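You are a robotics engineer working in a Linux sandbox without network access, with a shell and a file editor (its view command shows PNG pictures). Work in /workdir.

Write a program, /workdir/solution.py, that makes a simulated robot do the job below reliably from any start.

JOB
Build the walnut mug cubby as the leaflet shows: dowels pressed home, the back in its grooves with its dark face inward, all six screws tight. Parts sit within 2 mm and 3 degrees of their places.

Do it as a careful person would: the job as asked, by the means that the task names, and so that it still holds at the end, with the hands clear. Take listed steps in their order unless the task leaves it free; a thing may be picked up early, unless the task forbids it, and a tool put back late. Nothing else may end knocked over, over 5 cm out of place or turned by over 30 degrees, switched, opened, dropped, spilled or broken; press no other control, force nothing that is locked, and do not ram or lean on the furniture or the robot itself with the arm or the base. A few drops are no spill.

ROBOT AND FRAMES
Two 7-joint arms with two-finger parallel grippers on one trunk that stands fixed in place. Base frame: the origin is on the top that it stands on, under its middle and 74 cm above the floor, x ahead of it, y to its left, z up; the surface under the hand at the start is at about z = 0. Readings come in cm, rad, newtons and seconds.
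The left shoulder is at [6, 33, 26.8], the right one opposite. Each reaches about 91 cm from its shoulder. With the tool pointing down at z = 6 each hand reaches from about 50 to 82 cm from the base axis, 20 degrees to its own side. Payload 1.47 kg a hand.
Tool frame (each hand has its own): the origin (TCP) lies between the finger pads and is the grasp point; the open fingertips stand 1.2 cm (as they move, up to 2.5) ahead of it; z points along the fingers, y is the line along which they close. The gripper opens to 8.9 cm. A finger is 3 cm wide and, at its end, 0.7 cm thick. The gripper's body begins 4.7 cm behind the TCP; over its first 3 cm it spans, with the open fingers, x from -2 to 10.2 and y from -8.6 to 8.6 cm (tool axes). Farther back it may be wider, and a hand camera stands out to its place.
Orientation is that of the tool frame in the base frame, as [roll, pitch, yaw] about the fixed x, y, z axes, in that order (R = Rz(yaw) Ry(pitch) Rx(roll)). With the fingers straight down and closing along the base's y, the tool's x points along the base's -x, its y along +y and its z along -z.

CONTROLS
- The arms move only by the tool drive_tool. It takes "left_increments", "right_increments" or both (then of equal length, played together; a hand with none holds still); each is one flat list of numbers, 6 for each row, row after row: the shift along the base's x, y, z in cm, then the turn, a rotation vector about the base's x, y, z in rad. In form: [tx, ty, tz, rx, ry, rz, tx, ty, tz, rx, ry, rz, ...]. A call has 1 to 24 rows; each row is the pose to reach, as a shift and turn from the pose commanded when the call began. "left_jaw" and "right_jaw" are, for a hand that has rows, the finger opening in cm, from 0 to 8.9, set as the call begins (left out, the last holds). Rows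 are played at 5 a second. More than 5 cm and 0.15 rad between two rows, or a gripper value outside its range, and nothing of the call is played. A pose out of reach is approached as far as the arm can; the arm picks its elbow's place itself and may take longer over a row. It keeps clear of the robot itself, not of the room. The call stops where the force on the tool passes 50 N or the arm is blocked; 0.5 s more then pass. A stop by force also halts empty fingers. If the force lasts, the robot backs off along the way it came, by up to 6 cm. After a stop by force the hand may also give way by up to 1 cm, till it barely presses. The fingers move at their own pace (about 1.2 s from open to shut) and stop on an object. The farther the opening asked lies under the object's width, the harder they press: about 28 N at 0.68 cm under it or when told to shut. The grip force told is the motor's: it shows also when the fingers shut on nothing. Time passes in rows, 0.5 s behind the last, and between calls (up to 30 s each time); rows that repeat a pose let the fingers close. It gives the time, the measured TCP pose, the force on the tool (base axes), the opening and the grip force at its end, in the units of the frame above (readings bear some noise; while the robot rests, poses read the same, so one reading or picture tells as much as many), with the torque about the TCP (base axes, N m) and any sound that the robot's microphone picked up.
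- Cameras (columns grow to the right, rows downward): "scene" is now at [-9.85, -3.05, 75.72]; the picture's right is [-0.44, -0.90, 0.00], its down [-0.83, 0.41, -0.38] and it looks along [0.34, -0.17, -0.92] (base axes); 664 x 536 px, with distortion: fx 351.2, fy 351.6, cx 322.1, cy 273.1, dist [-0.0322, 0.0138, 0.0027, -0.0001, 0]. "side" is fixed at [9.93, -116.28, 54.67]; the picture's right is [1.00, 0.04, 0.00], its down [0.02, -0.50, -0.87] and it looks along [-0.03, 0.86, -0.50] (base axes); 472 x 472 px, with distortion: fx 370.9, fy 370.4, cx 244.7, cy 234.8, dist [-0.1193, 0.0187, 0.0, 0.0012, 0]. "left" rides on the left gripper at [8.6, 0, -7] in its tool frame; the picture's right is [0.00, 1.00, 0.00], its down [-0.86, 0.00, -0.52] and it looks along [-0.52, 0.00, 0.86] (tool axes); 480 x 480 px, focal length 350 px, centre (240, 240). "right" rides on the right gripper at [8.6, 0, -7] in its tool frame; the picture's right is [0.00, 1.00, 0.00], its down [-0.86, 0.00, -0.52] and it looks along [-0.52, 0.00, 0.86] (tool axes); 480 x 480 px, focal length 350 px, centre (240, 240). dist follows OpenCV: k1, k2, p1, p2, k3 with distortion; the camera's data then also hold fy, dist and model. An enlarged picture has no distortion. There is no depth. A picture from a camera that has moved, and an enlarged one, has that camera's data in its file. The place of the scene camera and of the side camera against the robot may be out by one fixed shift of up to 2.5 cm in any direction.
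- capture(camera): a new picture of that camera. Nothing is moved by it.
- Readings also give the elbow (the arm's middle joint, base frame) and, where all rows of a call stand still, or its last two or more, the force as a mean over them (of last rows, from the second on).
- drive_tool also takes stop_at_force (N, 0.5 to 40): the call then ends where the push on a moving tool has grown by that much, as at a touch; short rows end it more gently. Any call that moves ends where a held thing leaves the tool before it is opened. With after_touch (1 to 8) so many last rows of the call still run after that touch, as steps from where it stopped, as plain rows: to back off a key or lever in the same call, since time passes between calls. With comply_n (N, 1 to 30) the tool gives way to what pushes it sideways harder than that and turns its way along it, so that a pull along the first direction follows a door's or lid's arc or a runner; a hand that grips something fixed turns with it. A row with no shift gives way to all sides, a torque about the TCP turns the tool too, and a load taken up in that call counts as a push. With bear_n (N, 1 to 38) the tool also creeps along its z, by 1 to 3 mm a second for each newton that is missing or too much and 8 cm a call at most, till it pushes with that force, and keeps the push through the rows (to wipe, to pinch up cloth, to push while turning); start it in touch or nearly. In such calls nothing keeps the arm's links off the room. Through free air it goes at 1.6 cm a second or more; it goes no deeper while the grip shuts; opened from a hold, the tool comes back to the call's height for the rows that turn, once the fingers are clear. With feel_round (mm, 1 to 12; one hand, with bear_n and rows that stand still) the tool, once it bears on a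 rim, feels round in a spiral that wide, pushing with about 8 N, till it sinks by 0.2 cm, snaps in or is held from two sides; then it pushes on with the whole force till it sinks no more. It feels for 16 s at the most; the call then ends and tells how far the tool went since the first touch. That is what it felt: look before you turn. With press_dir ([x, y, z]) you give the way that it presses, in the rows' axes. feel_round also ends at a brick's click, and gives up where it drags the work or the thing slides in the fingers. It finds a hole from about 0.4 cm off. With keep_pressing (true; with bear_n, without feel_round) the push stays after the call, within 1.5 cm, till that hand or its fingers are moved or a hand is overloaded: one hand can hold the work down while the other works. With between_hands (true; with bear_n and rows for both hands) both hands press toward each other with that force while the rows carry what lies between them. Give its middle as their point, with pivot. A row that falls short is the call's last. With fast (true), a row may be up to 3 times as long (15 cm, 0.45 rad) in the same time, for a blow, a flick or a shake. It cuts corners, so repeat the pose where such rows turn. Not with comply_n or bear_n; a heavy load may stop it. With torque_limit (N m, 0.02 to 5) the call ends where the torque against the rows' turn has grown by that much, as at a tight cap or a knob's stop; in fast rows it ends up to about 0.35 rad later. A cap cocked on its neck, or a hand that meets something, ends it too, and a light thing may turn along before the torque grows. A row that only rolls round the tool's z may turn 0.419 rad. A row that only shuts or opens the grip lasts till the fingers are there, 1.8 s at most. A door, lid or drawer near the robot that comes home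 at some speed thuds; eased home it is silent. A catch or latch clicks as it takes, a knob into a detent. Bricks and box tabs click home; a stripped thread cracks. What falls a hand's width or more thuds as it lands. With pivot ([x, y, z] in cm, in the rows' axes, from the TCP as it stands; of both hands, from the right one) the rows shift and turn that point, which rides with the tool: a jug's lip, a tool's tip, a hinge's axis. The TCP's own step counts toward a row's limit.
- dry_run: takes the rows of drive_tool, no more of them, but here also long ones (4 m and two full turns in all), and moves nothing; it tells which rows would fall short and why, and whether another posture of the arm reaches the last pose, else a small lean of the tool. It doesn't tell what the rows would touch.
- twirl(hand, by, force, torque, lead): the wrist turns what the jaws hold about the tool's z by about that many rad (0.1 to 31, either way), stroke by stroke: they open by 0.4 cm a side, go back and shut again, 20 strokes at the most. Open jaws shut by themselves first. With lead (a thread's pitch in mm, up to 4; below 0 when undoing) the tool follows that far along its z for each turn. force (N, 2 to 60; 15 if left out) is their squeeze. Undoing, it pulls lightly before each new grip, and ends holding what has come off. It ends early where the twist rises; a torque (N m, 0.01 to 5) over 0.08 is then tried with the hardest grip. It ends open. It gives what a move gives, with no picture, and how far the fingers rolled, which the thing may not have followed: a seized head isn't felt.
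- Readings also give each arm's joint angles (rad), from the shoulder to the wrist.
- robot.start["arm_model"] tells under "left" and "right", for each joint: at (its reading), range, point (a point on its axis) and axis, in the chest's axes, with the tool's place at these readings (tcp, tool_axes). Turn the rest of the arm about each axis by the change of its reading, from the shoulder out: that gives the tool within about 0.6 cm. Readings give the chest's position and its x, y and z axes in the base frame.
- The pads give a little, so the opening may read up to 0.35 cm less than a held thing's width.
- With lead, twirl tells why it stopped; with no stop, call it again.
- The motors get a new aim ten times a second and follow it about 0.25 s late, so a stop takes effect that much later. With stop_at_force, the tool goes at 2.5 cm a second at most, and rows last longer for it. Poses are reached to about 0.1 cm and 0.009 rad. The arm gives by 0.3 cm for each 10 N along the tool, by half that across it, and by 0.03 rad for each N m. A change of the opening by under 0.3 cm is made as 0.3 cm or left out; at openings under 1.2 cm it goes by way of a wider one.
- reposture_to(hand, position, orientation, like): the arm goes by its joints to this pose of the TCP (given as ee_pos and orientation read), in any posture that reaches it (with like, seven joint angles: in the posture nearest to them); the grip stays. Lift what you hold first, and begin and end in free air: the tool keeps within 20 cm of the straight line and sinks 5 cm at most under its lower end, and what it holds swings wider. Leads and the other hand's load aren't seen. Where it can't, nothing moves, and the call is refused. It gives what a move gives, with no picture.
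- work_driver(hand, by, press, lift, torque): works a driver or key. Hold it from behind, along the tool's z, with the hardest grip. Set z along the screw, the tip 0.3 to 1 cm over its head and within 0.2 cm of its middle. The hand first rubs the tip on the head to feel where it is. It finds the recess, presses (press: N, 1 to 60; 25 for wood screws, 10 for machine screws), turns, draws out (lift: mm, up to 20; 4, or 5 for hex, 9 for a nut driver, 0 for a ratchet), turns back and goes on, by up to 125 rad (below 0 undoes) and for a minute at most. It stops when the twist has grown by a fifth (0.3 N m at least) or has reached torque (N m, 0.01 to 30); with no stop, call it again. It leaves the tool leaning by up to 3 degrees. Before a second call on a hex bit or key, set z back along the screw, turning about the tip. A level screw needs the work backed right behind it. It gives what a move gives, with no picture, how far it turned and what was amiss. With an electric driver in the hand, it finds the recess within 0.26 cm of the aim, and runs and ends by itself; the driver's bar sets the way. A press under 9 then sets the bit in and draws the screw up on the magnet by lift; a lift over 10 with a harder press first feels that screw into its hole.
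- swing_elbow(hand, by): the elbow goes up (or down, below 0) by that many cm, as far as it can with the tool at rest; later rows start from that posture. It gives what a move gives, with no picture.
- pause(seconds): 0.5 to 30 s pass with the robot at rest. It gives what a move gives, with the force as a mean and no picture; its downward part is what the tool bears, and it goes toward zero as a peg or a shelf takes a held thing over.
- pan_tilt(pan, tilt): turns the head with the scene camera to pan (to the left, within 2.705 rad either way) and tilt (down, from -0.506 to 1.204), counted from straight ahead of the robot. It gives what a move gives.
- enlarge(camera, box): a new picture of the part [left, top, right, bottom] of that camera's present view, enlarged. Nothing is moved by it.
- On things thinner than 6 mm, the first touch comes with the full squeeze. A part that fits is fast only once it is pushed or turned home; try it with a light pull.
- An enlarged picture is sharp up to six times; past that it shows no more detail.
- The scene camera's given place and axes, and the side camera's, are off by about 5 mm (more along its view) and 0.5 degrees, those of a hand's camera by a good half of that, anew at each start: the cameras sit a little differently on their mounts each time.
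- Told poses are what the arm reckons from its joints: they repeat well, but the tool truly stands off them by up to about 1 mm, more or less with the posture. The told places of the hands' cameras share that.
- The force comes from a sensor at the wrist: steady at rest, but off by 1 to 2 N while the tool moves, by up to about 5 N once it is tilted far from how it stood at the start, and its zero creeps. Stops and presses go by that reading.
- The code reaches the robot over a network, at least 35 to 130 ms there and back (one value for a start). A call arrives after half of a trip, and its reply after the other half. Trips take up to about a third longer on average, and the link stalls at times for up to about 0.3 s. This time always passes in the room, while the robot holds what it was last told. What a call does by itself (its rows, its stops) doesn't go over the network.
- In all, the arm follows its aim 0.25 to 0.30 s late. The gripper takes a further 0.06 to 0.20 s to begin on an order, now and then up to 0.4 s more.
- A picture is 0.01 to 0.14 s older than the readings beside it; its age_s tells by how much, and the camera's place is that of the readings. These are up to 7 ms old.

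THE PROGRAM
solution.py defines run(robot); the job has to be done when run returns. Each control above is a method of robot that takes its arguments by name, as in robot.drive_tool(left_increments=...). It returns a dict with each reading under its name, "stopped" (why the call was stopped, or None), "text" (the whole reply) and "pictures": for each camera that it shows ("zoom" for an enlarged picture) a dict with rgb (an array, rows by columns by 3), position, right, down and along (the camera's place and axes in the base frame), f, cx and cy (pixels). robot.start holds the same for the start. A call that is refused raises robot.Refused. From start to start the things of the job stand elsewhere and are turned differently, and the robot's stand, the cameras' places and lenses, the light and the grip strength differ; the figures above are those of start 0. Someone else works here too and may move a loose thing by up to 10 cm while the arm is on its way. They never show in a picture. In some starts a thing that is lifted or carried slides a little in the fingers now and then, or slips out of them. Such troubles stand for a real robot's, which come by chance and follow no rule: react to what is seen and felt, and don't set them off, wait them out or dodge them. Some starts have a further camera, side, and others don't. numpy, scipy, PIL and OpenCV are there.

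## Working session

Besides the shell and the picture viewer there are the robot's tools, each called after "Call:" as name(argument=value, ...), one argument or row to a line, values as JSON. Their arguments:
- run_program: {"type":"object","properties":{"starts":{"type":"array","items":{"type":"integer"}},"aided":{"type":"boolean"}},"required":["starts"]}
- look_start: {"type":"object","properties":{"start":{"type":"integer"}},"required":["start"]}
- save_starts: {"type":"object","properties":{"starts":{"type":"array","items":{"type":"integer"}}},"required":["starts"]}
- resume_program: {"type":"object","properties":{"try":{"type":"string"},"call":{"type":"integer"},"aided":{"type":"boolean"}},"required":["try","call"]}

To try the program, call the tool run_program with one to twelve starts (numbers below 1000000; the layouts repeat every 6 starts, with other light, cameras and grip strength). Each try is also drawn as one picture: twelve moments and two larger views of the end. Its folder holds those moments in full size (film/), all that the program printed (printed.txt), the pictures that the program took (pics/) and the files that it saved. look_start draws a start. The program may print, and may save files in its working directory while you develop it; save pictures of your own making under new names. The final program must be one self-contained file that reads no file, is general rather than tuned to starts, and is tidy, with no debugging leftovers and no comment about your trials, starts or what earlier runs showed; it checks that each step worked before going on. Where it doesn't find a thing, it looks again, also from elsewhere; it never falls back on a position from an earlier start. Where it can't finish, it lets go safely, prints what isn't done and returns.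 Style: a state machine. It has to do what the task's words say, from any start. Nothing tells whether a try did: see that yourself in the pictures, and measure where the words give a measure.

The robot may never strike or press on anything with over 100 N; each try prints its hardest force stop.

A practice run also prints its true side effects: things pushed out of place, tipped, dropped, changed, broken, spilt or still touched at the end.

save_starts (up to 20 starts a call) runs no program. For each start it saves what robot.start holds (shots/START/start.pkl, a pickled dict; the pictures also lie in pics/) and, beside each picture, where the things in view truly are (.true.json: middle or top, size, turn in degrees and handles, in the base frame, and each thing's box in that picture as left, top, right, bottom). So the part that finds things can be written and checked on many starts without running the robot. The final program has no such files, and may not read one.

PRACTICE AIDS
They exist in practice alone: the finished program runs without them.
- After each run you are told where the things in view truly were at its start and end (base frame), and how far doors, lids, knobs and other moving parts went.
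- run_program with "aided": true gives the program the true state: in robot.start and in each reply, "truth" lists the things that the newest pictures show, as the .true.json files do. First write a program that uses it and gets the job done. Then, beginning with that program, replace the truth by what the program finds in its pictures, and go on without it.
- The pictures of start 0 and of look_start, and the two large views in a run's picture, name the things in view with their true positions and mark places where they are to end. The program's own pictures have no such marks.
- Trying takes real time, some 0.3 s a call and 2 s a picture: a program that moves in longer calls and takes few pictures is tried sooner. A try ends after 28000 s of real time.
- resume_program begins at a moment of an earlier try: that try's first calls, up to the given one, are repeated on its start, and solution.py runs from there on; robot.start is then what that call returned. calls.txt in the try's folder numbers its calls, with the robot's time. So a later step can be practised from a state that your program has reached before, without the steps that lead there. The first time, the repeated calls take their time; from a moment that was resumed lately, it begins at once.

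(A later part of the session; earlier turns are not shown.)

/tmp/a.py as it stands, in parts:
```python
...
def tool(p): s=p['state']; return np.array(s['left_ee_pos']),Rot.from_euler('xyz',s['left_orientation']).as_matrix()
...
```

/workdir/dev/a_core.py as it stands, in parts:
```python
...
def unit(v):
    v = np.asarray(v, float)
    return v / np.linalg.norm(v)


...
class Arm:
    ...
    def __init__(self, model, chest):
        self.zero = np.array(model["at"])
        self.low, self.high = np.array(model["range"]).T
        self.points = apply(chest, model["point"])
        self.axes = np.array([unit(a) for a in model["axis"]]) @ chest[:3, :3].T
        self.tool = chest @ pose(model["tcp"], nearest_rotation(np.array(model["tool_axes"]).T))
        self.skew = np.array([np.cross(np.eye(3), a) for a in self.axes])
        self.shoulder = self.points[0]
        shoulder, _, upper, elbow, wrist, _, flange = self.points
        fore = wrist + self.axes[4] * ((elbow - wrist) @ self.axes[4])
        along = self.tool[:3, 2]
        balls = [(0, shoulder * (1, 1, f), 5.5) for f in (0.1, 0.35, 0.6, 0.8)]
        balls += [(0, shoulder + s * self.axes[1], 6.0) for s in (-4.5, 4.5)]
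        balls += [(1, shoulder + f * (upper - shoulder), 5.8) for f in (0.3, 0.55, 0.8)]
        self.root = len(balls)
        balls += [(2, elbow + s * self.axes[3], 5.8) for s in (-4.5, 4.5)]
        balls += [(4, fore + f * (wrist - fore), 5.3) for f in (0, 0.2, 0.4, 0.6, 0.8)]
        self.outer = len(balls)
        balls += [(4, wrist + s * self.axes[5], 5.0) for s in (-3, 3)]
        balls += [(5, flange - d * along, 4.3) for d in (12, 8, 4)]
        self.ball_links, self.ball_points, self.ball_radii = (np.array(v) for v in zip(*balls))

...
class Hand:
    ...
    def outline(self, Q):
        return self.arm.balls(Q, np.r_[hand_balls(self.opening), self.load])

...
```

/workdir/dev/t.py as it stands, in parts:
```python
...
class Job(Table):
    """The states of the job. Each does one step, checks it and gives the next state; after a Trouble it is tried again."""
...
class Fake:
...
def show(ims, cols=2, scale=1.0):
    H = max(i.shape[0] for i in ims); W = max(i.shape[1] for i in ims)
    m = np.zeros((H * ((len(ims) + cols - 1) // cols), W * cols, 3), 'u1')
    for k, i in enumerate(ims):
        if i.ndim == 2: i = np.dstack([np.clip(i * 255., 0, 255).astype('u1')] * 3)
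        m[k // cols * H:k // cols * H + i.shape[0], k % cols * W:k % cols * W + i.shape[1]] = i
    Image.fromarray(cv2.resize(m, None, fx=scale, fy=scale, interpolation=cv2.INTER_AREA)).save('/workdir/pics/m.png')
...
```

```bash
cd /workdir/dev; cat xp.py off.py t.sh mk.sh last.sh t2.py lastv.py
```

```text
import pickle, time, os, traceback
from PIL import Image
np.set_printoptions(precision=3, suppress=True, linewidth=200)
CALLS = [0]; LOG = []; JOB = [None]
class Rob:
    def __init__(s, r): s.r = r; s.start = dict(r.start); s.start.setdefault('arm_model', MODEL); s.Refused = r.Refused
    def __getattr__(s, n):
        def f(**k):
            try: r = getattr(s.r, n)(**k)
            except s.r.Refused as e:
                log('REFUSED', n, e); raise
            CALLS[0] += 1
            if r.get('sound') or r.get('heard'): log('SOUND', r.get('sound'), r.get('heard'))
            if r.get('stopped') and 'changed by as' not in r['stopped']: log('STOP', n, r['stopped'][:200], r['left_wrist_force'], r['right_wrist_force'])
            return r
        return f
def fmt(v):
    if isinstance(v, np.ndarray) and v.shape == (4, 4):
        if abs(v[2, 2] - 1) < 1e-9: return '(%.2f %.2f %.2f | %.2f)' % (*v[:3, 3], np.degrees(yaw_of(v)))
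        return '(%.2f %.2f %.2f | %.2f %.2f %.2f)' % (*v[:3, 3], *np.degrees(turn_vector(v[:3, :3])))
    if isinstance(v, (float, np.floating)): return '%.3g' % v
    if isinstance(v, (list, tuple)) and v and isinstance(v[0], (float, np.floating)): return str(np.array(v))
    return str(v)
def log(*a):
    line = '[%d %.0f] ' % (CALLS[0], JOB[0].cell.reply.get('clock', 0) if JOB[0] else 0) + ' '.join(fmt(v) for v in a)
    with open('log.txt', 'a') as f: f.write(line + '\n')
def say(h, tag=''):
    r = h.cell.reply; n = h.name
    log(tag, 'p', h.T[:3, 3], 'F', r[n + '_wrist_force'], 'M', r[n + '_ft_torque'], 'open', r[n + '_opening'], r[n + '_grasp_force'], {k: str(v)[:300 if k != 'stopped' else 70] for k, v in r.items() if not k.startswith(('left', 'right', 'chest', 'head', 'text', 'truth', 'pictures', 'stopped in', 'stops so', 'clock')) and v})
def shot(c, cam, name, at=None, size=None):
    r = c.call('capture', camera=cam); p = r['pictures'][cam]
    if at is not None:
        v = np.array(at) - p['position']; d = v @ p['along']
        u, w = p['cx'] + p['f'] * (v @ p['right']) / d, p['cy'] + p['f'] * (v @ p['down']) / d; s = size * p['f'] / d / 2
        H, W = p['rgb'].shape[:2]; s = min(s, min(H, W) / 2 - 1); u = np.clip(u, s, W - s); w = np.clip(w, s, H - s)
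        r = c.call('enlarge', camera=cam, box=[int(u - s), int(w - s), int(u + s), int(w + s)]); p = r['pictures']['zoom']
    Image.fromarray(p['rgb']).save(name + '.png')
    return r
def tr(r, name, near=None, d=3):
    for t in r.get('truth', []):
        if name in t['name'] and (near is None or np.linalg.norm(np.array(t['centre']) - near) < d): log('   truth', t['name'], t['centre'], t.get('yaw'), t.get('tilt'), t.get('foot_top_z'))
_look = Hand.look
def _lk(s, *a, **k):
    v = _look(s, *a, **k); os.makedirs('v', exist_ok=True); v.call = CALLS[0]
    pickle.dump(((v.picture, s.camera_error, s.table_colour, s.opening), freeze(JOB[0])), open('v/%04d.pkl' % CALLS[0], 'wb')); return v
Hand.look = _lk
_sweep = Hand.sweep
def _sw(s, goal):
    r = _sweep(s, goal)
    if not r: log('sweep', s.name, r, 'want', goal.round(2), 'got', s.q.round(2), s.cell.reply.get('stopped'))
    return r
Hand.sweep = _sw
def freeze(j):
    d = {k: v for k, v in j.__dict__.items() if k not in ('cell', 'main', 'far', 'survey')}
    return pickle.dumps(dict(job=d, main=j.main.name, boxes=j.cell.boxes, calls=CALLS[0], reply={k: v for k, v in j.cell.reply.items() if k != 'pictures'},
        hands=[{k: v for k, v in h.__dict__.items() if k not in ('cell', 'arm')} for h in j.cell.hands]))
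def thaw(j, blob):
    d = pickle.loads(blob); j.__dict__.update(d['job']); j.cell.boxes = d['boxes']; j.cell.boxes['wall'] = WALL; CALLS[0] = d['calls']
    for h, v in zip(j.cell.hands, d['hands']): h.__dict__.update(v)
    j.main, j.far = j.cell.hands if d['main'] == 'left' else j.cell.hands[::-1]
    return d
def keep(j, name):
    log('KEEP', name); open('state_%s.pkl' % name, 'wb').write(freeze(j))
RESUME = [None]
_init = Job.__init__
def _ini(s, robot):
    JOB[0] = None; _init(s, Rob(robot)); JOB[0] = s
    if RESUME[0]:
        blob = open('/workdir/runs/' + RESUME[0][0], 'rb').read(); thaw(s, blob); s.visits.clear(); s.survey = getattr(s, RESUME[0][1])
Job.__init__ = _ini
_enter = Job.enter
T0 = time.time()
def _en(s, state):
    log('STATE', state.__name__, s.part, s.hole, 'real %d' % (time.time() - T0))
    os.makedirs('s', exist_ok=True); open('s/%04d_%s.pkl' % (CALLS[0], state.__name__), 'wb').write(freeze(s))
    return _enter(s, state)
Job.enter = _en

import glob, sys
class Fake:
    class Refused(Exception): pass
    def __init__(s, n=1): s.start = pickle.load(open(f'/workdir/shots/{n}/start.pkl', 'rb'))
def log(*a): print(' '.join(fmt(v) for v in a))
def lv(run, call):
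    run = glob.glob(f'/workdir/runs/{run}*')[0]
    a, blob = pickle.load(open(f'{run}/v/{call:04d}.pkl', 'rb')); j = JOB[0] = Job(Fake()); j.cell.reply = thaw(j, blob)['reply']
    return View(*a), j
def ls(run): return [int(f[-8:-4]) for f in sorted(glob.glob(glob.glob(f'/workdir/runs/{run}*')[0] + '/v/*.pkl'))]
def big(v, S=2): return cv2.resize(np.asarray(v.picture['rgb']), None, fx=S, fy=S, interpolation=cv2.INTER_CUBIC)
def draw(sightings, numbers, S=2):
    ims = {}
    for s in sightings:
        im = ims.setdefault(id(s.view), big(s.view, S))
        ok = np.abs(s.misfit(numbers)) < np.maximum(.05, .8 * s.scale)
        for p, o in zip(s.view.pixels(s.in_camera(numbers, s.points)), ok):
            cv2.circle(im, tuple(int(v) for v in p * S), 1, (0, 255, 0) if o else (255, 0, 0), -1)
    return list(ims.values())
def wire(im, v, boxes, S=2, col=(0, 255, 255)):
    for T, half in boxes:
        P = v.project(corners(T, half)) * S
        for i in range(8):
            for b in (1, 2, 4):
                if not i & b: cv2.line(im, tuple(int(x * 8 - 4) for x in P[i]), tuple(int(x * 8 - 4) for x in P[i | b]), col, 1, cv2.LINE_AA, 3)
    return im
def show(ims, cols=2, scale=1.0):
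    H = max(i.shape[0] for i in ims); W = max(i.shape[1] for i in ims)
    m = np.zeros((H * ((len(ims) + cols - 1) // cols), W * cols, 3), 'u1')
    for k, i in enumerate(ims):
        if i.ndim == 2: i = np.dstack([np.clip(i * 255., 0, 255).astype('u1')] * 3)
        m[k // cols * H:k // cols * H + i.shape[0], k % cols * W:k % cols * W + i.shape[1]] = i
    Image.fromarray(cv2.resize(m, None, fx=scale, fy=scale, interpolation=cv2.INTER_AREA)).save('/workdir/pics/m.png')
LAY = {0: dict(rack=(27,12.8,8.4), block=(31,-70,0), stand=(5.6,-68.9,-29), leaflet=(50.6,-36.3,7)),
 1: dict(rack=(27.3,68.3,5), block=(31,-10,0), stand=(9.95,-5.6,-5), leaflet=(58.1,22.5,-9)),
 2: dict(rack=(20,67,10), block=(31,-15,0), stand=(10.4,-15.2,37), leaflet=(51.7,23.5,9)),
 3: dict(rack=(28.4,66.5,9), block=(31,-10,0), stand=(12.1,.2,23), leaflet=(48.5,24.2,9)),
 4: dict(rack=(22.5,65.6,8), block=(31,-10,0), stand=(11.2,-6,-14), leaflet=(55,23,0)),
 5: dict(rack=(25.6,68.7,17), block=(31,-10,0), stand=(14.2,-10.1,8), leaflet=(54.7,22.4,-16))}
def put(h, T=None, q=None):
    if q is None: q = h.rate([T])[0]
    T = h.arm.forward(q); r = h.cell.reply; n = h.name
    r[n + '_ee_pos'] = list(T[:3, 3]); r[n + '_orientation'] = to_angles(T); r[n + '_joint angles'] = list(q); h.aim = T
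def layout(k, built=('bottom', 'left side', 'right side', 'divider', 'back')):
    j = JOB[0] = Job(Fake(k)); j.cell.reply = dict(j.cell.reply); L = LAY[k]
    j.main, j.far = j.cell.hands[::-1] if k == 0 else j.cell.hands
    j.built = list(built); j.racked = [p for p in SLOT if p not in built]
    for t, (x, y, a) in L.items(): j.note(t, flat(x, y, rad(a)))
    j.note('driver', j.place['block'] @ pose((0, -4.2, 0)))
    j.note('cubby', j.building_site())
    for h in j.cell.hands:
        j.cell.reply[h.name + '_opening'] = 3.0
        q = h.arm.postures(aimed(h.base + (24, 8 * h.side, 48), -Z, X)); put(h, q=q[np.argmin(np.abs(q[:, 2]) + .1 * np.abs(q[:, 6]))])
    return j
def lst(run, name, k=0):
    f = sorted(glob.glob(glob.glob(f'/workdir/runs/{run}*')[0] + f'/s/*{name}*.pkl'))[k]
    j = JOB[0] = Job(Fake()); j.cell.reply = thaw(j, open(f, 'rb').read())['reply']; return j
#!/bin/bash
cd /workdir/dev; cat a_core.py kit.py b_vision.py c_table.py d_job.py model.py xp.py off.py "${1:-t2.py}" > t.py; shift; python3 t.py "$@"
#!/bin/bash
cd /workdir/dev; cat a_core.py kit.py b_vision.py c_table.py d_job.py model.py xp.py "$@" > /workdir/solution.py
#!/bin/bash
cd /workdir/runs; d=$(ls -d [0-9]*|tail -1); echo $d; grep -v '^\[[0-9 ]*\]    press' $d/log.txt | cut -c1-${2:-220} | tail -${1:-40}; tail -5 $d/printed.txt | cut -c1-300
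def circles(im, proj, P, r, S):
    for p, rr in zip(P, r):
        u, d, f = proj(p)
        if d > 8: cv2.circle(im, tuple(int(x * S) for x in u), int(S * f * rr / d), (0, 255, 255), 1, cv2.LINE_AA)
ims=[]
for k,cam in ((0,'side'),(0,'scene'),(1,'side'),(1,'scene')):
    j=Job(Fake(k)); p=j.cell.robot.start['pictures'][cam]; S=640/p['rgb'].shape[0]
    im=cv2.resize(p['rgb'],None,fx=S,fy=S,interpolation=cv2.INTER_CUBIC)
    def proj(q):
        v=q-np.array(p['position']); d=v@p['along']; x,y=v@p['right']/d,v@p['down']/d; k1=p.get('dist',[0])[0]; s=1+k1*(x*x+y*y)
        return (p['cx']+p['f']*x*s,p['cy']+p['f']*y*s),d,p['f']
    for h in j.cell.hands:
        P,r=h.outline(h.q); circles(im,proj,P[0][:20],r,S)
    ims.append(im)
show(ims,2,1)
R=sorted(glob.glob('/workdir/runs/[0-9]*'))[-1].split('/')[-1][:3]
n=int(sys.argv[1]) if len(sys.argv)>1 else 6
cols=int(sys.argv[2]) if len(sys.argv)>2 else 3
print(R, ls(R)); show([big(lv(R,c)[0],1) for c in ls(R)[-n:]],cols,min(1,3/cols))
```

View /workdir/pics/m.png

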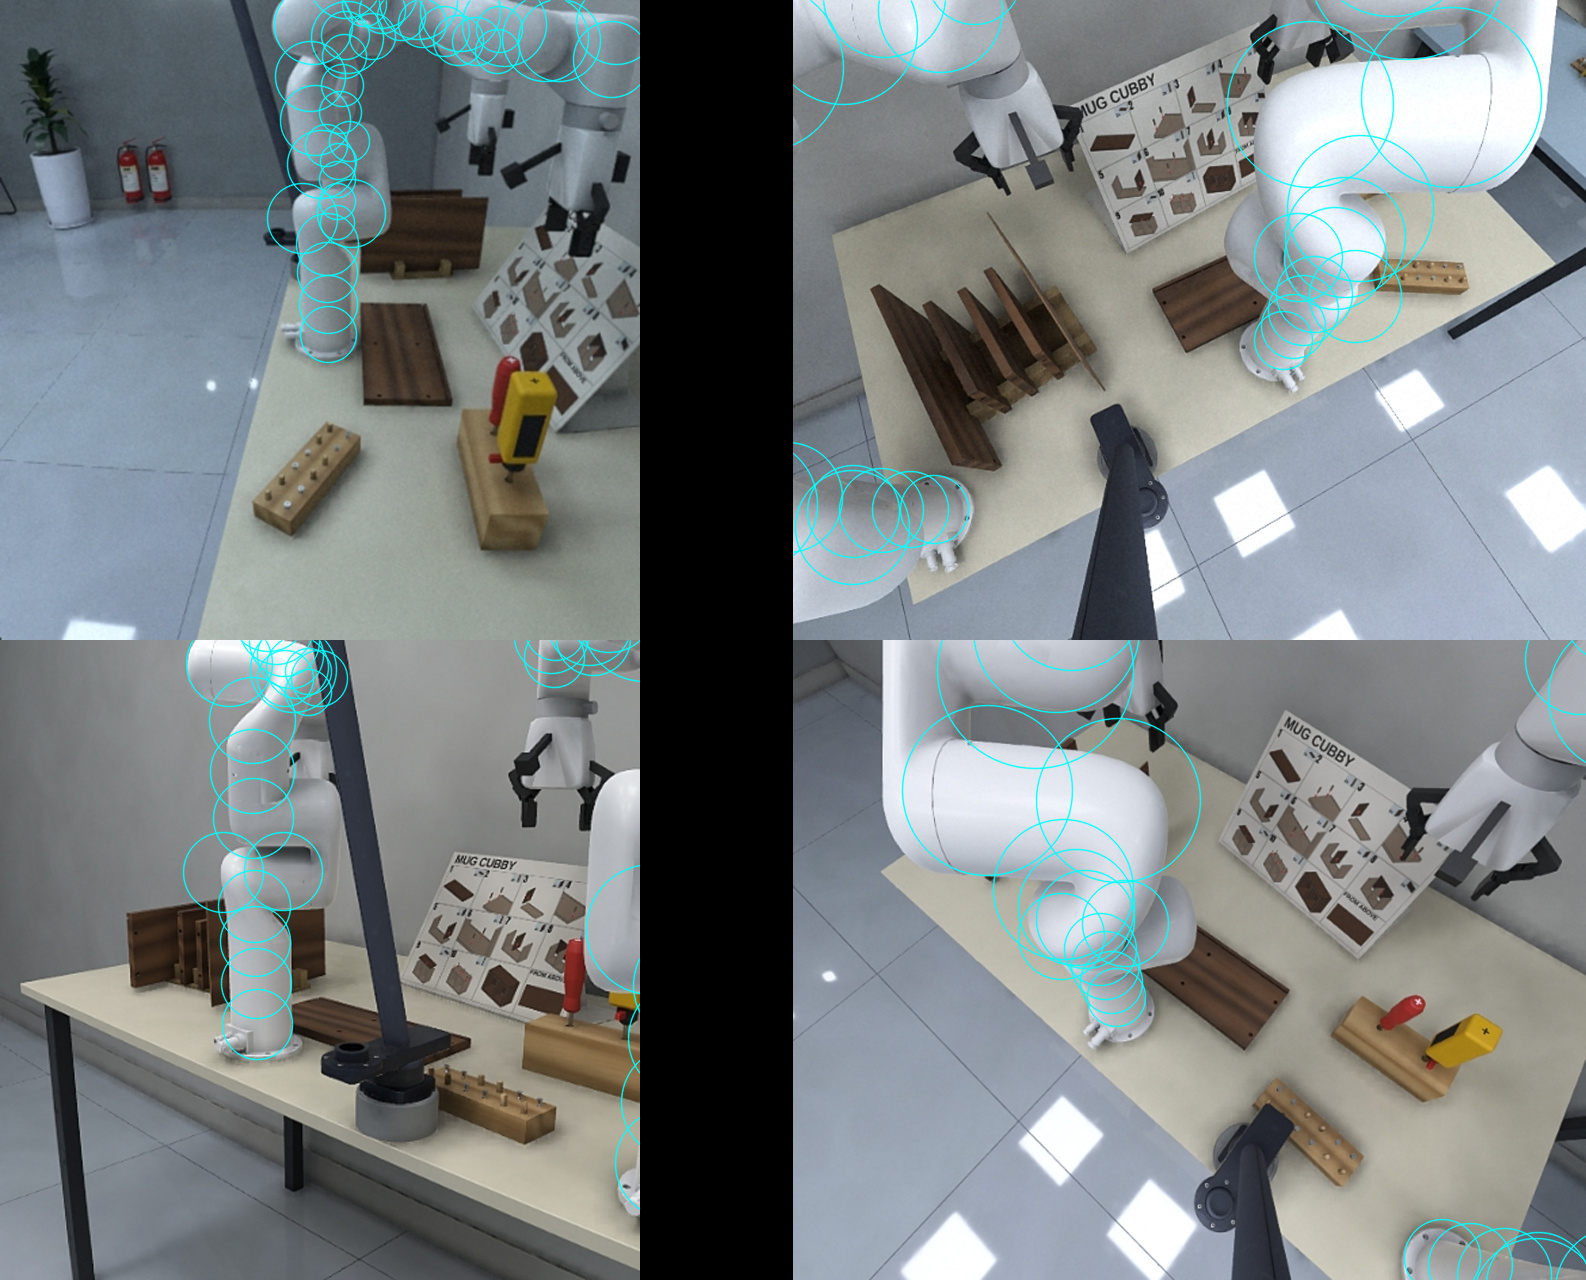

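```bash
cd /workdir/dev; cat > t2.py <<'E'
j=Job(Fake(1))
for h in j.cell.hands:
    a=h.arm; print(h.name, 'q', a.zero); print(a.points.round(1)); print(a.axes.round(2)); print(a.low, a.high)
E
./t.sh t2.py; cat ../runs/053_start6/log.txt | grep -v press | cut -c1-200 | sed -n 1,60p
```

```text
left q [-0.916 -0.418  0.258  2.12   0.104  1.427  2.443]
[[ 6.  33.  26.8]
 [ 6.  33.  26.8]
 [-1.3 23.6 53.6]
 [ 2.6 26.4 55.6]
 [30.  48.2 58.4]
 [30.  48.2 58.4]
 [35.9 53.1 48.7]]
[[ 0.    0.   -1.  ]
 [-0.79  0.61  0.  ]
 [ 0.25  0.32 -0.91]
 [-0.63  0.77  0.1 ]
 [-0.76 -0.63  0.14]
 [-0.64  0.77  0.  ]
 [-0.   -0.    1.  ]]
[-3.054 -2.025 -3.054 -0.052 -3.054 -1.658 -3.054] [3.054 2.059 3.054 3.159 3.054 3.107 3.054]
right q [ 0.745  0.036  0.083  1.636 -0.003  1.469 -2.314]
[[  6.  -33.   26.8]
 [  6.  -33.   26.8]
 [  6.7 -32.3  56.1]
 [ 10.3 -28.4  55.9]
 [ 33.9  -2.8  60.2]
 [ 33.9  -2.8  60.2]
 [ 39.    2.8  50.5]]
[[ 0.    0.    1.  ]
 [-0.68  0.74  0.  ]
 [ 0.03  0.02  1.  ]
 [-0.74  0.68  0.  ]
 [ 0.67  0.73 -0.1 ]
 [-0.74  0.68 -0.  ]
 [ 0.    0.   -1.  ]]
[-3.054 -2.025 -3.054 -0.052 -3.054 -1.658 -3.054] [3.054 2.059 3.054 3.159 3.054 3.107 3.054]
[0 0] STATE survey None None real 3
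[24 39] search rack (27.03 12.81 0.00 | 8.37) 0.894
[24 39] search cubby (20.75 -35.00 0.00 | 0.00) 0.918
[24 39] search driver (30.94 -74.53 0.00 | 0.00) 0.559
[24 39] search block (31.06 -70.34 0.00 | 0.00) 0.903
[24 39] search stand (5.91 -68.91 0.00 | -29.06) 0.805
[24 39] search leaflet (52.81 -36.00 0.00 | 0.00) 0.644
[25 54] STATE square_up None None real 39
[29 60] track cubby [-0.18   0.278  0.648] share 0.976 [0.992 0.938] doubt [0.011 0.017 0.001]
[29 60] site (28.50 -24.00 0.00 | -4.00) cubby (20.57 -34.72 0.00 | 0.65) [13.336 13.864 12.847]
[40 81] track cubby [-0.216 -0.058  0.716] share 0.0207 [0.017 0.031] doubt [0.15  0.241 0.012]
[40 81] search cubby (27.57 -25.72 0.00 | 8.48) 0.916
[40 81] track cubby [ 0.127 -0.23  -0.071] share 0.964 [0.992 0.896] doubt [0.011 0.017 0.001]
[40 81] site (28.50 -24.00 0.00 | -4.00) cubby (27.73 -25.93 0.00 | 8.41) [2.078 3.74  2.441]
[53 101] track cubby [ 0.565  0.089 -2.163] share 0.121 [0.153 0.042] doubt [0.033 0.072 0.003]
[53 101] search cubby (28.73 -24.18 0.00 | 10.02) 0.916
[53 101] track cubby [-0.009 -0.029 -0.843] share 0.964 [0.988 0.906] doubt [0.011 0.017 0.001]
[53 101] site (28.50 -24.00 0.00 | -4.00) cubby (28.73 -24.21 0.00 | 9.18) [0.308 2.32  2.749]
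[66 123] track cubby [-1.176  0.362 -3.703] share 0.953 [0.979 0.885] doubt [0.011 0.018 0.001]
[66 123] site (28.50 -24.00 0.00 | -4.00) cubby (27.51 -24.04 0.00 | 5.48) [0.994 2.811 0.824]
[79 142] track cubby [ 0.873  0.208 -2.334] share 0.213 [0.207 0.229] doubt [0.035 0.029 0.002]
[79 142] search cubby (29.26 -23.79 0.00 | 0.00) 0.925
[79 142] track cubby [-0.132  0.128  0.48 ] share 0.97 [0.992 0.917] doubt [0.011 0.018 0.001]
[79 142] site (28.50 -24.00 0.00 | -4.00) cubby (29.12 -23.66 0.00 | 0.48) [0.71  0.434 1.516]
[92 165] track cubby [-0.816 -0.198 -2.376] share 0.956 [0.979 0.896] doubt [0.011 0.018 0.001]
[92 165] site (28.50 -24.00 0.00 | -4.00) cubby (28.31 -23.87 0.00 | -1.90) [0.232 0.613 0.241]
[92 165] STATE calibrate None None real 102
[105 183] calibration [-0.068 -0.074  0.     0.089 -0.054 -0.302 -0.002 -0.    -0.   ] [0.976 1.    0.702 1.    0.996 0.917 1.    0.844] [0.023 0.024 0.004 0.061 0.043 0.027 0.001 0.002 0.004]
[105 183] STATE sort_pins None None real 117
[109 192] track stand [-0.309 -0.224 -0.188] share 1 [1.] doubt [0.018 0.027 0.003]
[111 194] pins [ 0.144  0.121 -0.04  -0.032  0.108  0.127 -0.054 -0.041  0.121  0.143 -0.034 -0.039]
[111 194] STATE fetch_dowel left side [-4.8 16.2  1.6] real 124
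[115 201] track stand [0.016 0.068 0.047] share 0.985 [0.985] doubt [0.014 0.028 0.003]
[119 207] STATE set_dowel left side [-4.8 16.2  1.6] real 134
[127 226] track cubby [0.091 0.035 0.043] share 0.985 [0.932 1.   ] doubt [0.02  0.011 0.001]
[127 226] dowel slide 0.06 1.05
[129 230] sunk [-0.053  0.063  0.36 ]
[130 232] pushed [-0.043  0.053  0.63 ]
[140 245] STATE fetch_dowel left side [ 3.5 16.2  1.6] real 161
[147 259] track stand [-0.    -0.037  0.012] share 1 [1.] doubt [0.009 0.042 0.002]
[151 266] STATE set_dowel left side [ 3.5 16.2  1.6] real 173
[157 278] track cubby [-0.053 -0.119  0.286] share 0.885 [0.77  0.979] doubt [0.016 0.012 0.001]
[157 278] dowel slide 0.08 0.89
[159 282] sunk [-0.024  0.053  0.43 ]
[160 284] pushed [-0.074  0.073  0.94 ]
[170 297] STATE fetch_board left side [ 3.5 16.2  1.6] real 195
[175 305] track rack [-0.056 -0.064 -0.115] share 0.847 [0.673] doubt [0.016 0.008 0.001]
[179 310] track rack [ 0.032 -0.014  0.211] share 0.862 [0.682] doubt [0.009 0.006 0.001]
[179 310] in rack left side [ 0.049 -0.034 -0.014 -0.002 -0.001 -0.003] 0.838 0.904 [0.024 0.04  0.036 0.003 0.002 0.002]
[181 314] at board [-0.061 -0.006  0.013]
[182 316] STATE lift_board left side [ 3.5 16.2  1.6] real 208
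[184 320] STATE pass_foot left side [ 3.5 16.2  1.6] real 211
[191 339] held right [ 0.487 -0.102 -0.249  0.004 -0.004  0.009] share 0.876 0.876 doubt [0.19  0.06  0.033 0.003 0.002 0.004]
[194 341] held right [ 0.33   0.089 -0.025 -0.    -0.002 -0.006] share 0.939 0.92 doubt [0.029 0.016 0.013 0.001 0.002 0.001]
[196 346] took [ 0.002  0.106 -0.006] [-0.6  0.2  0.2]
[199 350] STATE pass_head left side [ 3.5 16.2  1.6] real 232
[208 373] held left [ 0.369 -0.064 -0.704  0.001 -0.008 -0.   ] share 0.923 0.915 doubt [0.035 0.045 0.136 0.003 0.002 0.003]
[212 377] held left [-0.015  0.001 -0.055  0.001  0.001  0.002] share 0.96 0.95 doubt [0.016 0.014 0.025 0.001 0.001 0.001]
[214 381] took [-0.071  0.028  0.007] [ 0.4 -0.5 -1.5]
[217 385] STATE set_upright left side [ 3.5 16.2  1.6] real 259
```

```bash
cd /workdir/dev; python3 - <<'E'
s=open('a_core.py').read()
old=s[s.index("        along = self.tool[:3, 2]\n"):s.index("        self.outer = len(balls)")]
new='''        along, up = self.tool[:3, 2], unit(upper - shoulder)
        inward, outward = np.sign(shoulder[1]) * self.axes[[1, 3]] * [[-1], [1]]
        balls = [(0, shoulder * (1, 1, f), 5.3) for f in (0.1, 0.35, 0.6, 0.8, 1.0)] + [(0, shoulder + 4.5 * inward, 5.3)]
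        balls += [(1, shoulder + a * inward + b * up, 5.3) for a, b in ((8.8, 0), (8.8, 6), (7.5, 11), (0, 12), (0, 18), (0, 24))]
        self.root = len(balls)
        balls += [(2, elbow + a * outward, 5.5) for a in (-1.5, 3.5, 8.5)]
        balls += [(3, fore + 8 * outward + f * (wrist - fore), 4.8) for f in (0.05, 0.25)]
        balls += [(4, fore + f * (wrist - fore), 5.3) for f in (0.25, 0.43, 0.62, 0.8)]
'''
s=s.replace(old,new)
open('a_core.py','w').write(s)
E
cat > t2.py <<'E'
def circles(im, proj, P, r, S):
    for p, rr in zip(P, r):
        u, d, f = proj(p)
        if d > 8: cv2.circle(im, tuple(int(x * S) for x in u), int(S * f * rr / d), (0, 255, 255), 1, cv2.LINE_AA)
ims=[]
for k,cam in ((0,'side'),(0,'scene'),(1,'side'),(1,'scene'),(3,'scene'),(2,'scene')):
    j=Job(Fake(k)); p=j.cell.robot.start['pictures'][cam]; S=640/p['rgb'].shape[0]
    im=cv2.resize(p['rgb'],None,fx=S,fy=S,interpolation=cv2.INTER_CUBIC)
    def proj(q):
        v=q-np.array(p['position']); d=v@p['along']; x,y=v@p['right']/d,v@p['down']/d; k1=p.get('dist',[0])[0]; s=1+k1*(x*x+y*y)
        return (p['cx']+p['f']*x*s,p['cy']+p['f']*y*s),d,p['f']
    for h in j.cell.hands:
        P,r=h.outline(h.q); circles(im,proj,P[0][:26],r,S)
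    ims.append(im)
show(ims,2,1)
E
./t.sh t2.py
```

```text
(no output)
```

View /workdir/pics/m.png

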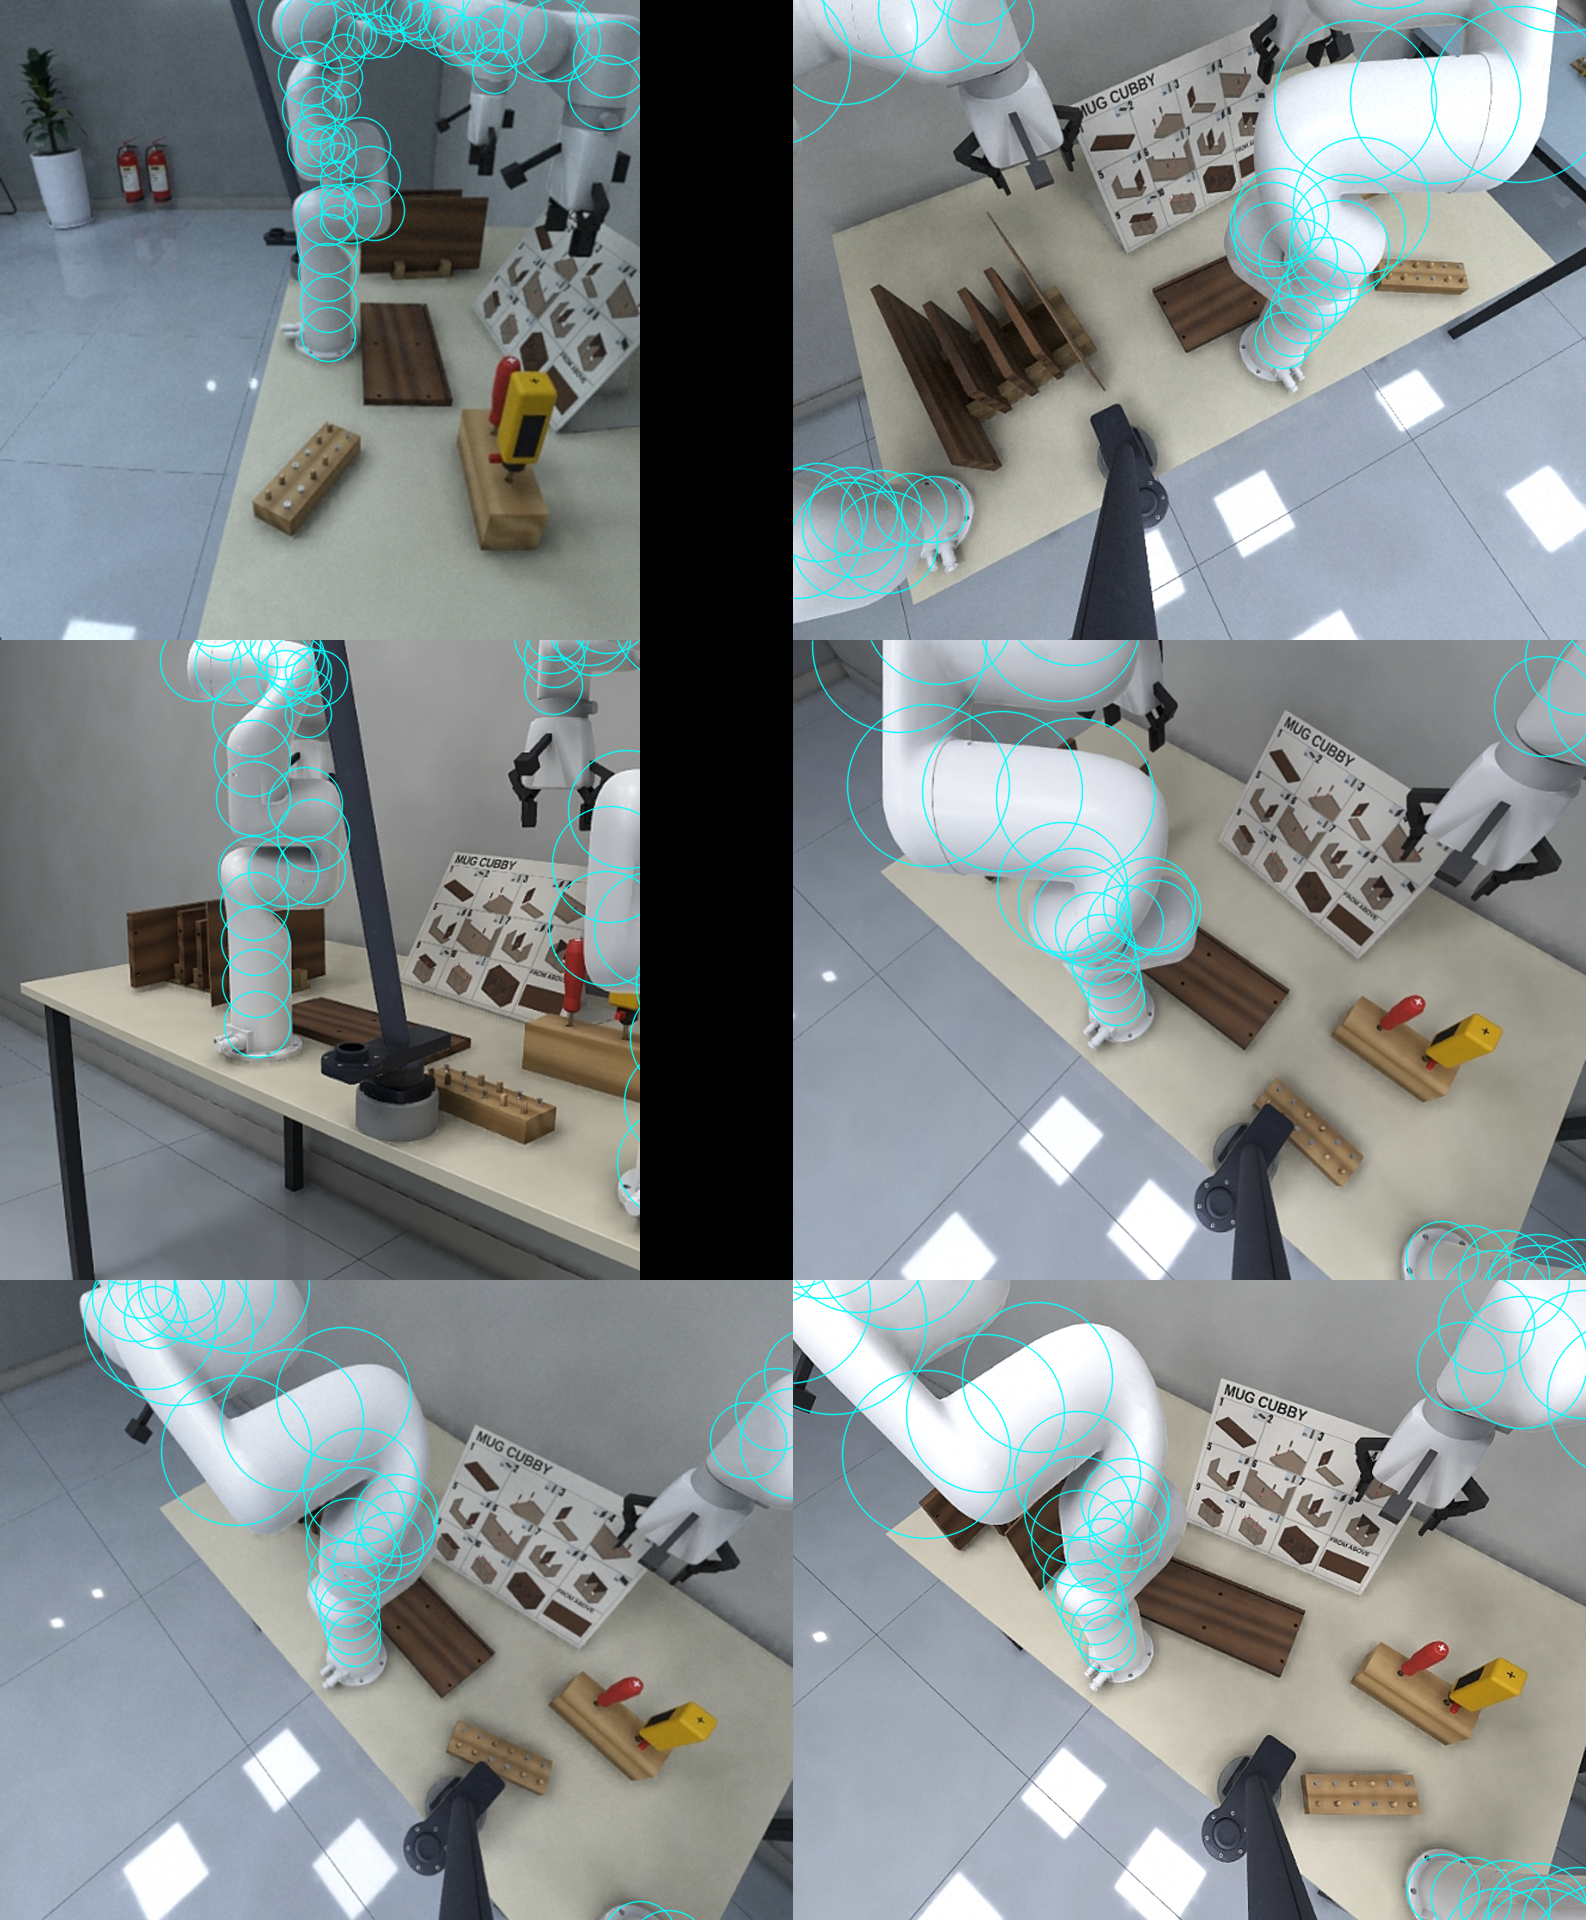

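```bash
cd /workdir/dev; grep -nE 'sink|second|held|TROUBLE|pressed|STATE (set_up|press_up|start_b|lower|seat|fetch_b)|over|lowering|height [(\[]' ../runs/053_start6/log.txt | grep -v '   press' | cut -c1-190 | sed -n 3,100p
```

```text
58:[170 297] STATE fetch_board left side [ 3.5 16.2  1.6] real 195
65:[191 339] held right [ 0.487 -0.102 -0.249  0.004 -0.004  0.009] share 0.876 0.876 doubt [0.19  0.06  0.033 0.003 0.002 0.004]
66:[194 341] held right [ 0.33   0.089 -0.025 -0.    -0.002 -0.006] share 0.939 0.92 doubt [0.029 0.016 0.013 0.001 0.002 0.001]
69:[208 373] held left [ 0.369 -0.064 -0.704  0.001 -0.008 -0.   ] share 0.923 0.915 doubt [0.035 0.045 0.136 0.003 0.002 0.003]
70:[212 377] held left [-0.015  0.001 -0.055  0.001  0.001  0.002] share 0.96 0.95 doubt [0.016 0.014 0.025 0.001 0.001 0.001]
72:[217 385] STATE set_upright left side [ 3.5 16.2  1.6] real 259
74:[226 402] held right [-0.037  0.     0.002  0.001 -0.001 -0.003] share 0.888 0.882 doubt [0.034 0.042 0.222 0.001 0.003 0.006]
75:[230 409] sink 1 0 0.00571
76:[236 416] sink 0 0 0.426
77:[237 418] second touch [-0.073  0.002  0.636]
78:[238 420] STATE press_upright left side [ 3.5 16.2  1.6] real 286
90:[254 461] pressed -0.14 [ 1.8 -0.8 34.1] None
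104:[286 509] pressed -0.213 [-4.9  3.8 37.1] None
117:[314 552] pressed -0.284 [-4.3  0.5 36.3] None
118:[315 554] STATE fetch_board right side [  3.5 -16.2   1.6] real 375
125:[337 596] held right [ 0.613 -0.033  0.164  0.001  0.011  0.004] share 0.888 0.888 doubt [0.155 0.051 0.027 0.003 0.002 0.003]
126:[341 600] held right [ 0.082  0.017 -0.015 -0.002 -0.    -0.003] share 0.962 0.949 doubt [0.027 0.016 0.012 0.001 0.001 0.001]
129:[355 629] held left [ 0.312 -0.171 -0.708  0.002 -0.008 -0.005] share 0.902 0.902 doubt [0.033 0.044 0.142 0.003 0.002 0.003]
130:[358 632] held left [-0.016  0.012  0.049 -0.001  0.     0.002] share 0.944 0.938 doubt [0.014 0.014 0.024 0.001 0.001 0.001]
132:[363 640] STATE set_upright right side [  3.5 -16.2   1.6] real 444
134:[372 658] held right [-0.122  0.066  0.13   0.002  0.078 -0.001] share 0.995 0.989 doubt [0.036 0.025 0.093 0.001 0.002 0.004]
135:[375 663] sink 1 0 0.00801
136:[379 669] sink 0 0 0.408
137:[380 671] second touch [-0.052  0.008  0.608]
138:[381 672] STATE press_upright right side [  3.5 -16.2   1.6] real 470
150:[396 709] pressed -0.15 [-3.4  0.7 37.4] None
164:[430 764] pressed -0.186 [-2.  -4.8 33.4] None
178:[463 816] pressed -0.436 [-0.6  0.5 35.3] None
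179:[464 818] STATE fetch_board divider [3.5 0.  1.6] real 571
186:[486 861] held right [ 0.593 -0.095 -0.231 -0.005  0.     0.006] share 0.771 0.771 doubt [0.193 0.054 0.038 0.004 0.002 0.004]
187:[489 864] held right [ 0.212  0.05  -0.031 -0.001 -0.002 -0.004] share 0.904 0.9 doubt [0.028 0.016 0.013 0.001 0.002 0.001]
190:[502 893] held left [ 0.379 -0.117 -0.719 -0.001 -0.009 -0.001] share 0.928 0.928 doubt [0.037 0.045 0.13  0.003 0.002 0.003]
191:[505 896] held left [ 0.001 -0.018 -0.069  0.     0.001  0.001] share 0.958 0.929 doubt [0.016 0.014 0.023 0.001 0.001 0.001]
193:[510 904] STATE set_upright divider [3.5 0.  1.6] real 633
195:[518 921] held right [ 0.012  0.048  0.023  0.001 -0.001  0.001] share 0.986 0.986 doubt [0.252 0.023 0.12  0.002 0.016 0.006]
196:[521 926] sink 1 0 0.0464
197:[525 931] sink 0 0 0.206
198:[530 936] sink 0.13 0 -0.194
199:[534 941] sink -0.13 0 0.176
200:[540 947] sink 0 0.12 -0.224
201:[544 952] sink 0 -0.12 -0.164
202:[548 956] sink 0.26 0 -0.204
203:[552 961] sink -0.26 0 0.176
204:[553 962] TROUBLE set_upright the divider doesn't go onto its dowels None
205:[553 962] STATE set_upright divider [3.5 0.  1.6] real 681
207:[559 967] held right [-0.023 -0.     0.229 -0.002  0.003 -0.001] share 0.978 0.978 doubt [0.168 0.023 0.121 0.002 0.011 0.005]
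208:[562 972] sink 1 0 0.0349
209:[566 977] sink 0 0 0.435
210:[567 980] second touch [-0.007  0.038  0.625]
211:[568 981] STATE press_upright divider [3.5 0.  1.6] real 699
223:[583 1017] pressed -0.16 [-4.1 -1.  37.3] None
225:[588 1023] STATE fetch_board back [3.5 0.  1.6] real 739
231:[600 1043] STATE start_back back [3.5 0.  1.6] real 752
232:[608 1061] over [ 0.071 -0.     0.378 -0.     0.004 -0.     0.114 -0.041 -0.003] [0.982 0.983] 406 (6.48 -0.08 33.13 | -0.24 0.10 0.59) [0.182 0.03  0.049 0.003 0.004 0.003 0.065 0.159 0
233:[611 1064] over [ 0.047 -0.002 -0.059 -0.001  0.007 -0.     0.04  -0.04  -0.002] [0.862 0.97 ] 403 (6.51 -0.00 31.00 | -1.83 0.04 0.24) [0.177 0.03  0.04  0.002 0.003 0.003 0.062 0.159 0
234:[615 1071] over [ 0.064 -0.002  0.02  -0.001 -0.006 -0.     0.051 -0.028 -0.001] [0.908 0.976] 379 (6.52 0.16 29.43 | -1.52 0.10 0.19) [0.169 0.03  0.03  0.002 0.003 0.003 0.059 0.159 0.
235:[621 1090] over [-0.001 -0.003 -0.012 -0.     0.014  0.    -0.017 -0.023  0.   ] [0.872 0.992] 369 (6.54 0.25 28.64 | -1.32 0.24 0.21) [0.168 0.03  0.029 0.002 0.002 0.003 0.058 0.159 0.
236:[621 1090] STATE lower_back back [3.5 0.  1.6] real 802
237:[624 1100] lowering -0.0288 [-0.2  0.8 -1.7]
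238:[625 1103] lowering -0.0488 [-1.   1.3 -1.5]
239:[626 1106] lowering -0.06 [-2.8  1.1 -0.5]
240:[627 1108] STATE seat_back back [3.5 0.  1.6] real 821
241:[634 1122] height [ 6.57  8.   20.4 ] -0.2
242:[641 1135] height [ 6.57 -8.   20.4 ] -0.18
243:[642 1137] STATE fetch_board top [3.5 0.  1.6] real 834
250:[663 1177] held right [ 0.072  0.183 -0.165 -0.011  0.074  0.006] share 0.109 0.115 doubt [0.351 0.096 0.256 0.009 0.016 0.006]
251:[663 1177] held right [ 0.78   0.102 -0.3   -0.007  0.101  0.004] share 0.119 0.113 doubt [0.791 0.117 0.431 0.011 0.016 0.007]
252:[663 1177] TROUBLE pass_top the board isn't seen in the right hand None
254:[668 1182] held right [ 0.092  0.174 -0.098 -0.008  0.084  0.006] share 0.0946 0.116 doubt [0.353 0.096 0.254 0.009 0.014 0.006]
255:[668 1182] held right [ 0.801  0.101 -0.464 -0.008  0.1    0.004] share 0.0987 0.113 doubt [0.804 0.117 0.437 0.011 0.015 0.007]
256:[668 1182] TROUBLE pass_top the board isn't seen in the right hand None
258:[673 1186] held right [ 0.143  0.161 -0.004 -0.006  0.065  0.007] share 0.131 0.124 doubt [0.349 0.095 0.254 0.008 0.014 0.006]
259:[673 1186] held right [ 0.96   0.096 -0.184 -0.006  0.066  0.005] share 0.128 0.122 doubt [0.779 0.116 0.428 0.011 0.015 0.007]
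260:[673 1186] TROUBLE pass_top the board isn't seen in the right hand None
262:[678 1190] held right [ 0.047  0.189 -0.198 -0.01   0.084  0.005] share 0.114 0.121 doubt [0.35  0.091 0.251 0.008 0.014 0.006]
263:[678 1190] held right [ 0.692  0.104 -0.394 -0.006  0.098  0.004] share 0.0987 0.105 doubt [0.793 0.117 0.436 0.011 0.016 0.007]
264:[678 1190] TROUBLE pass_top the board isn't seen in the right hand None
```

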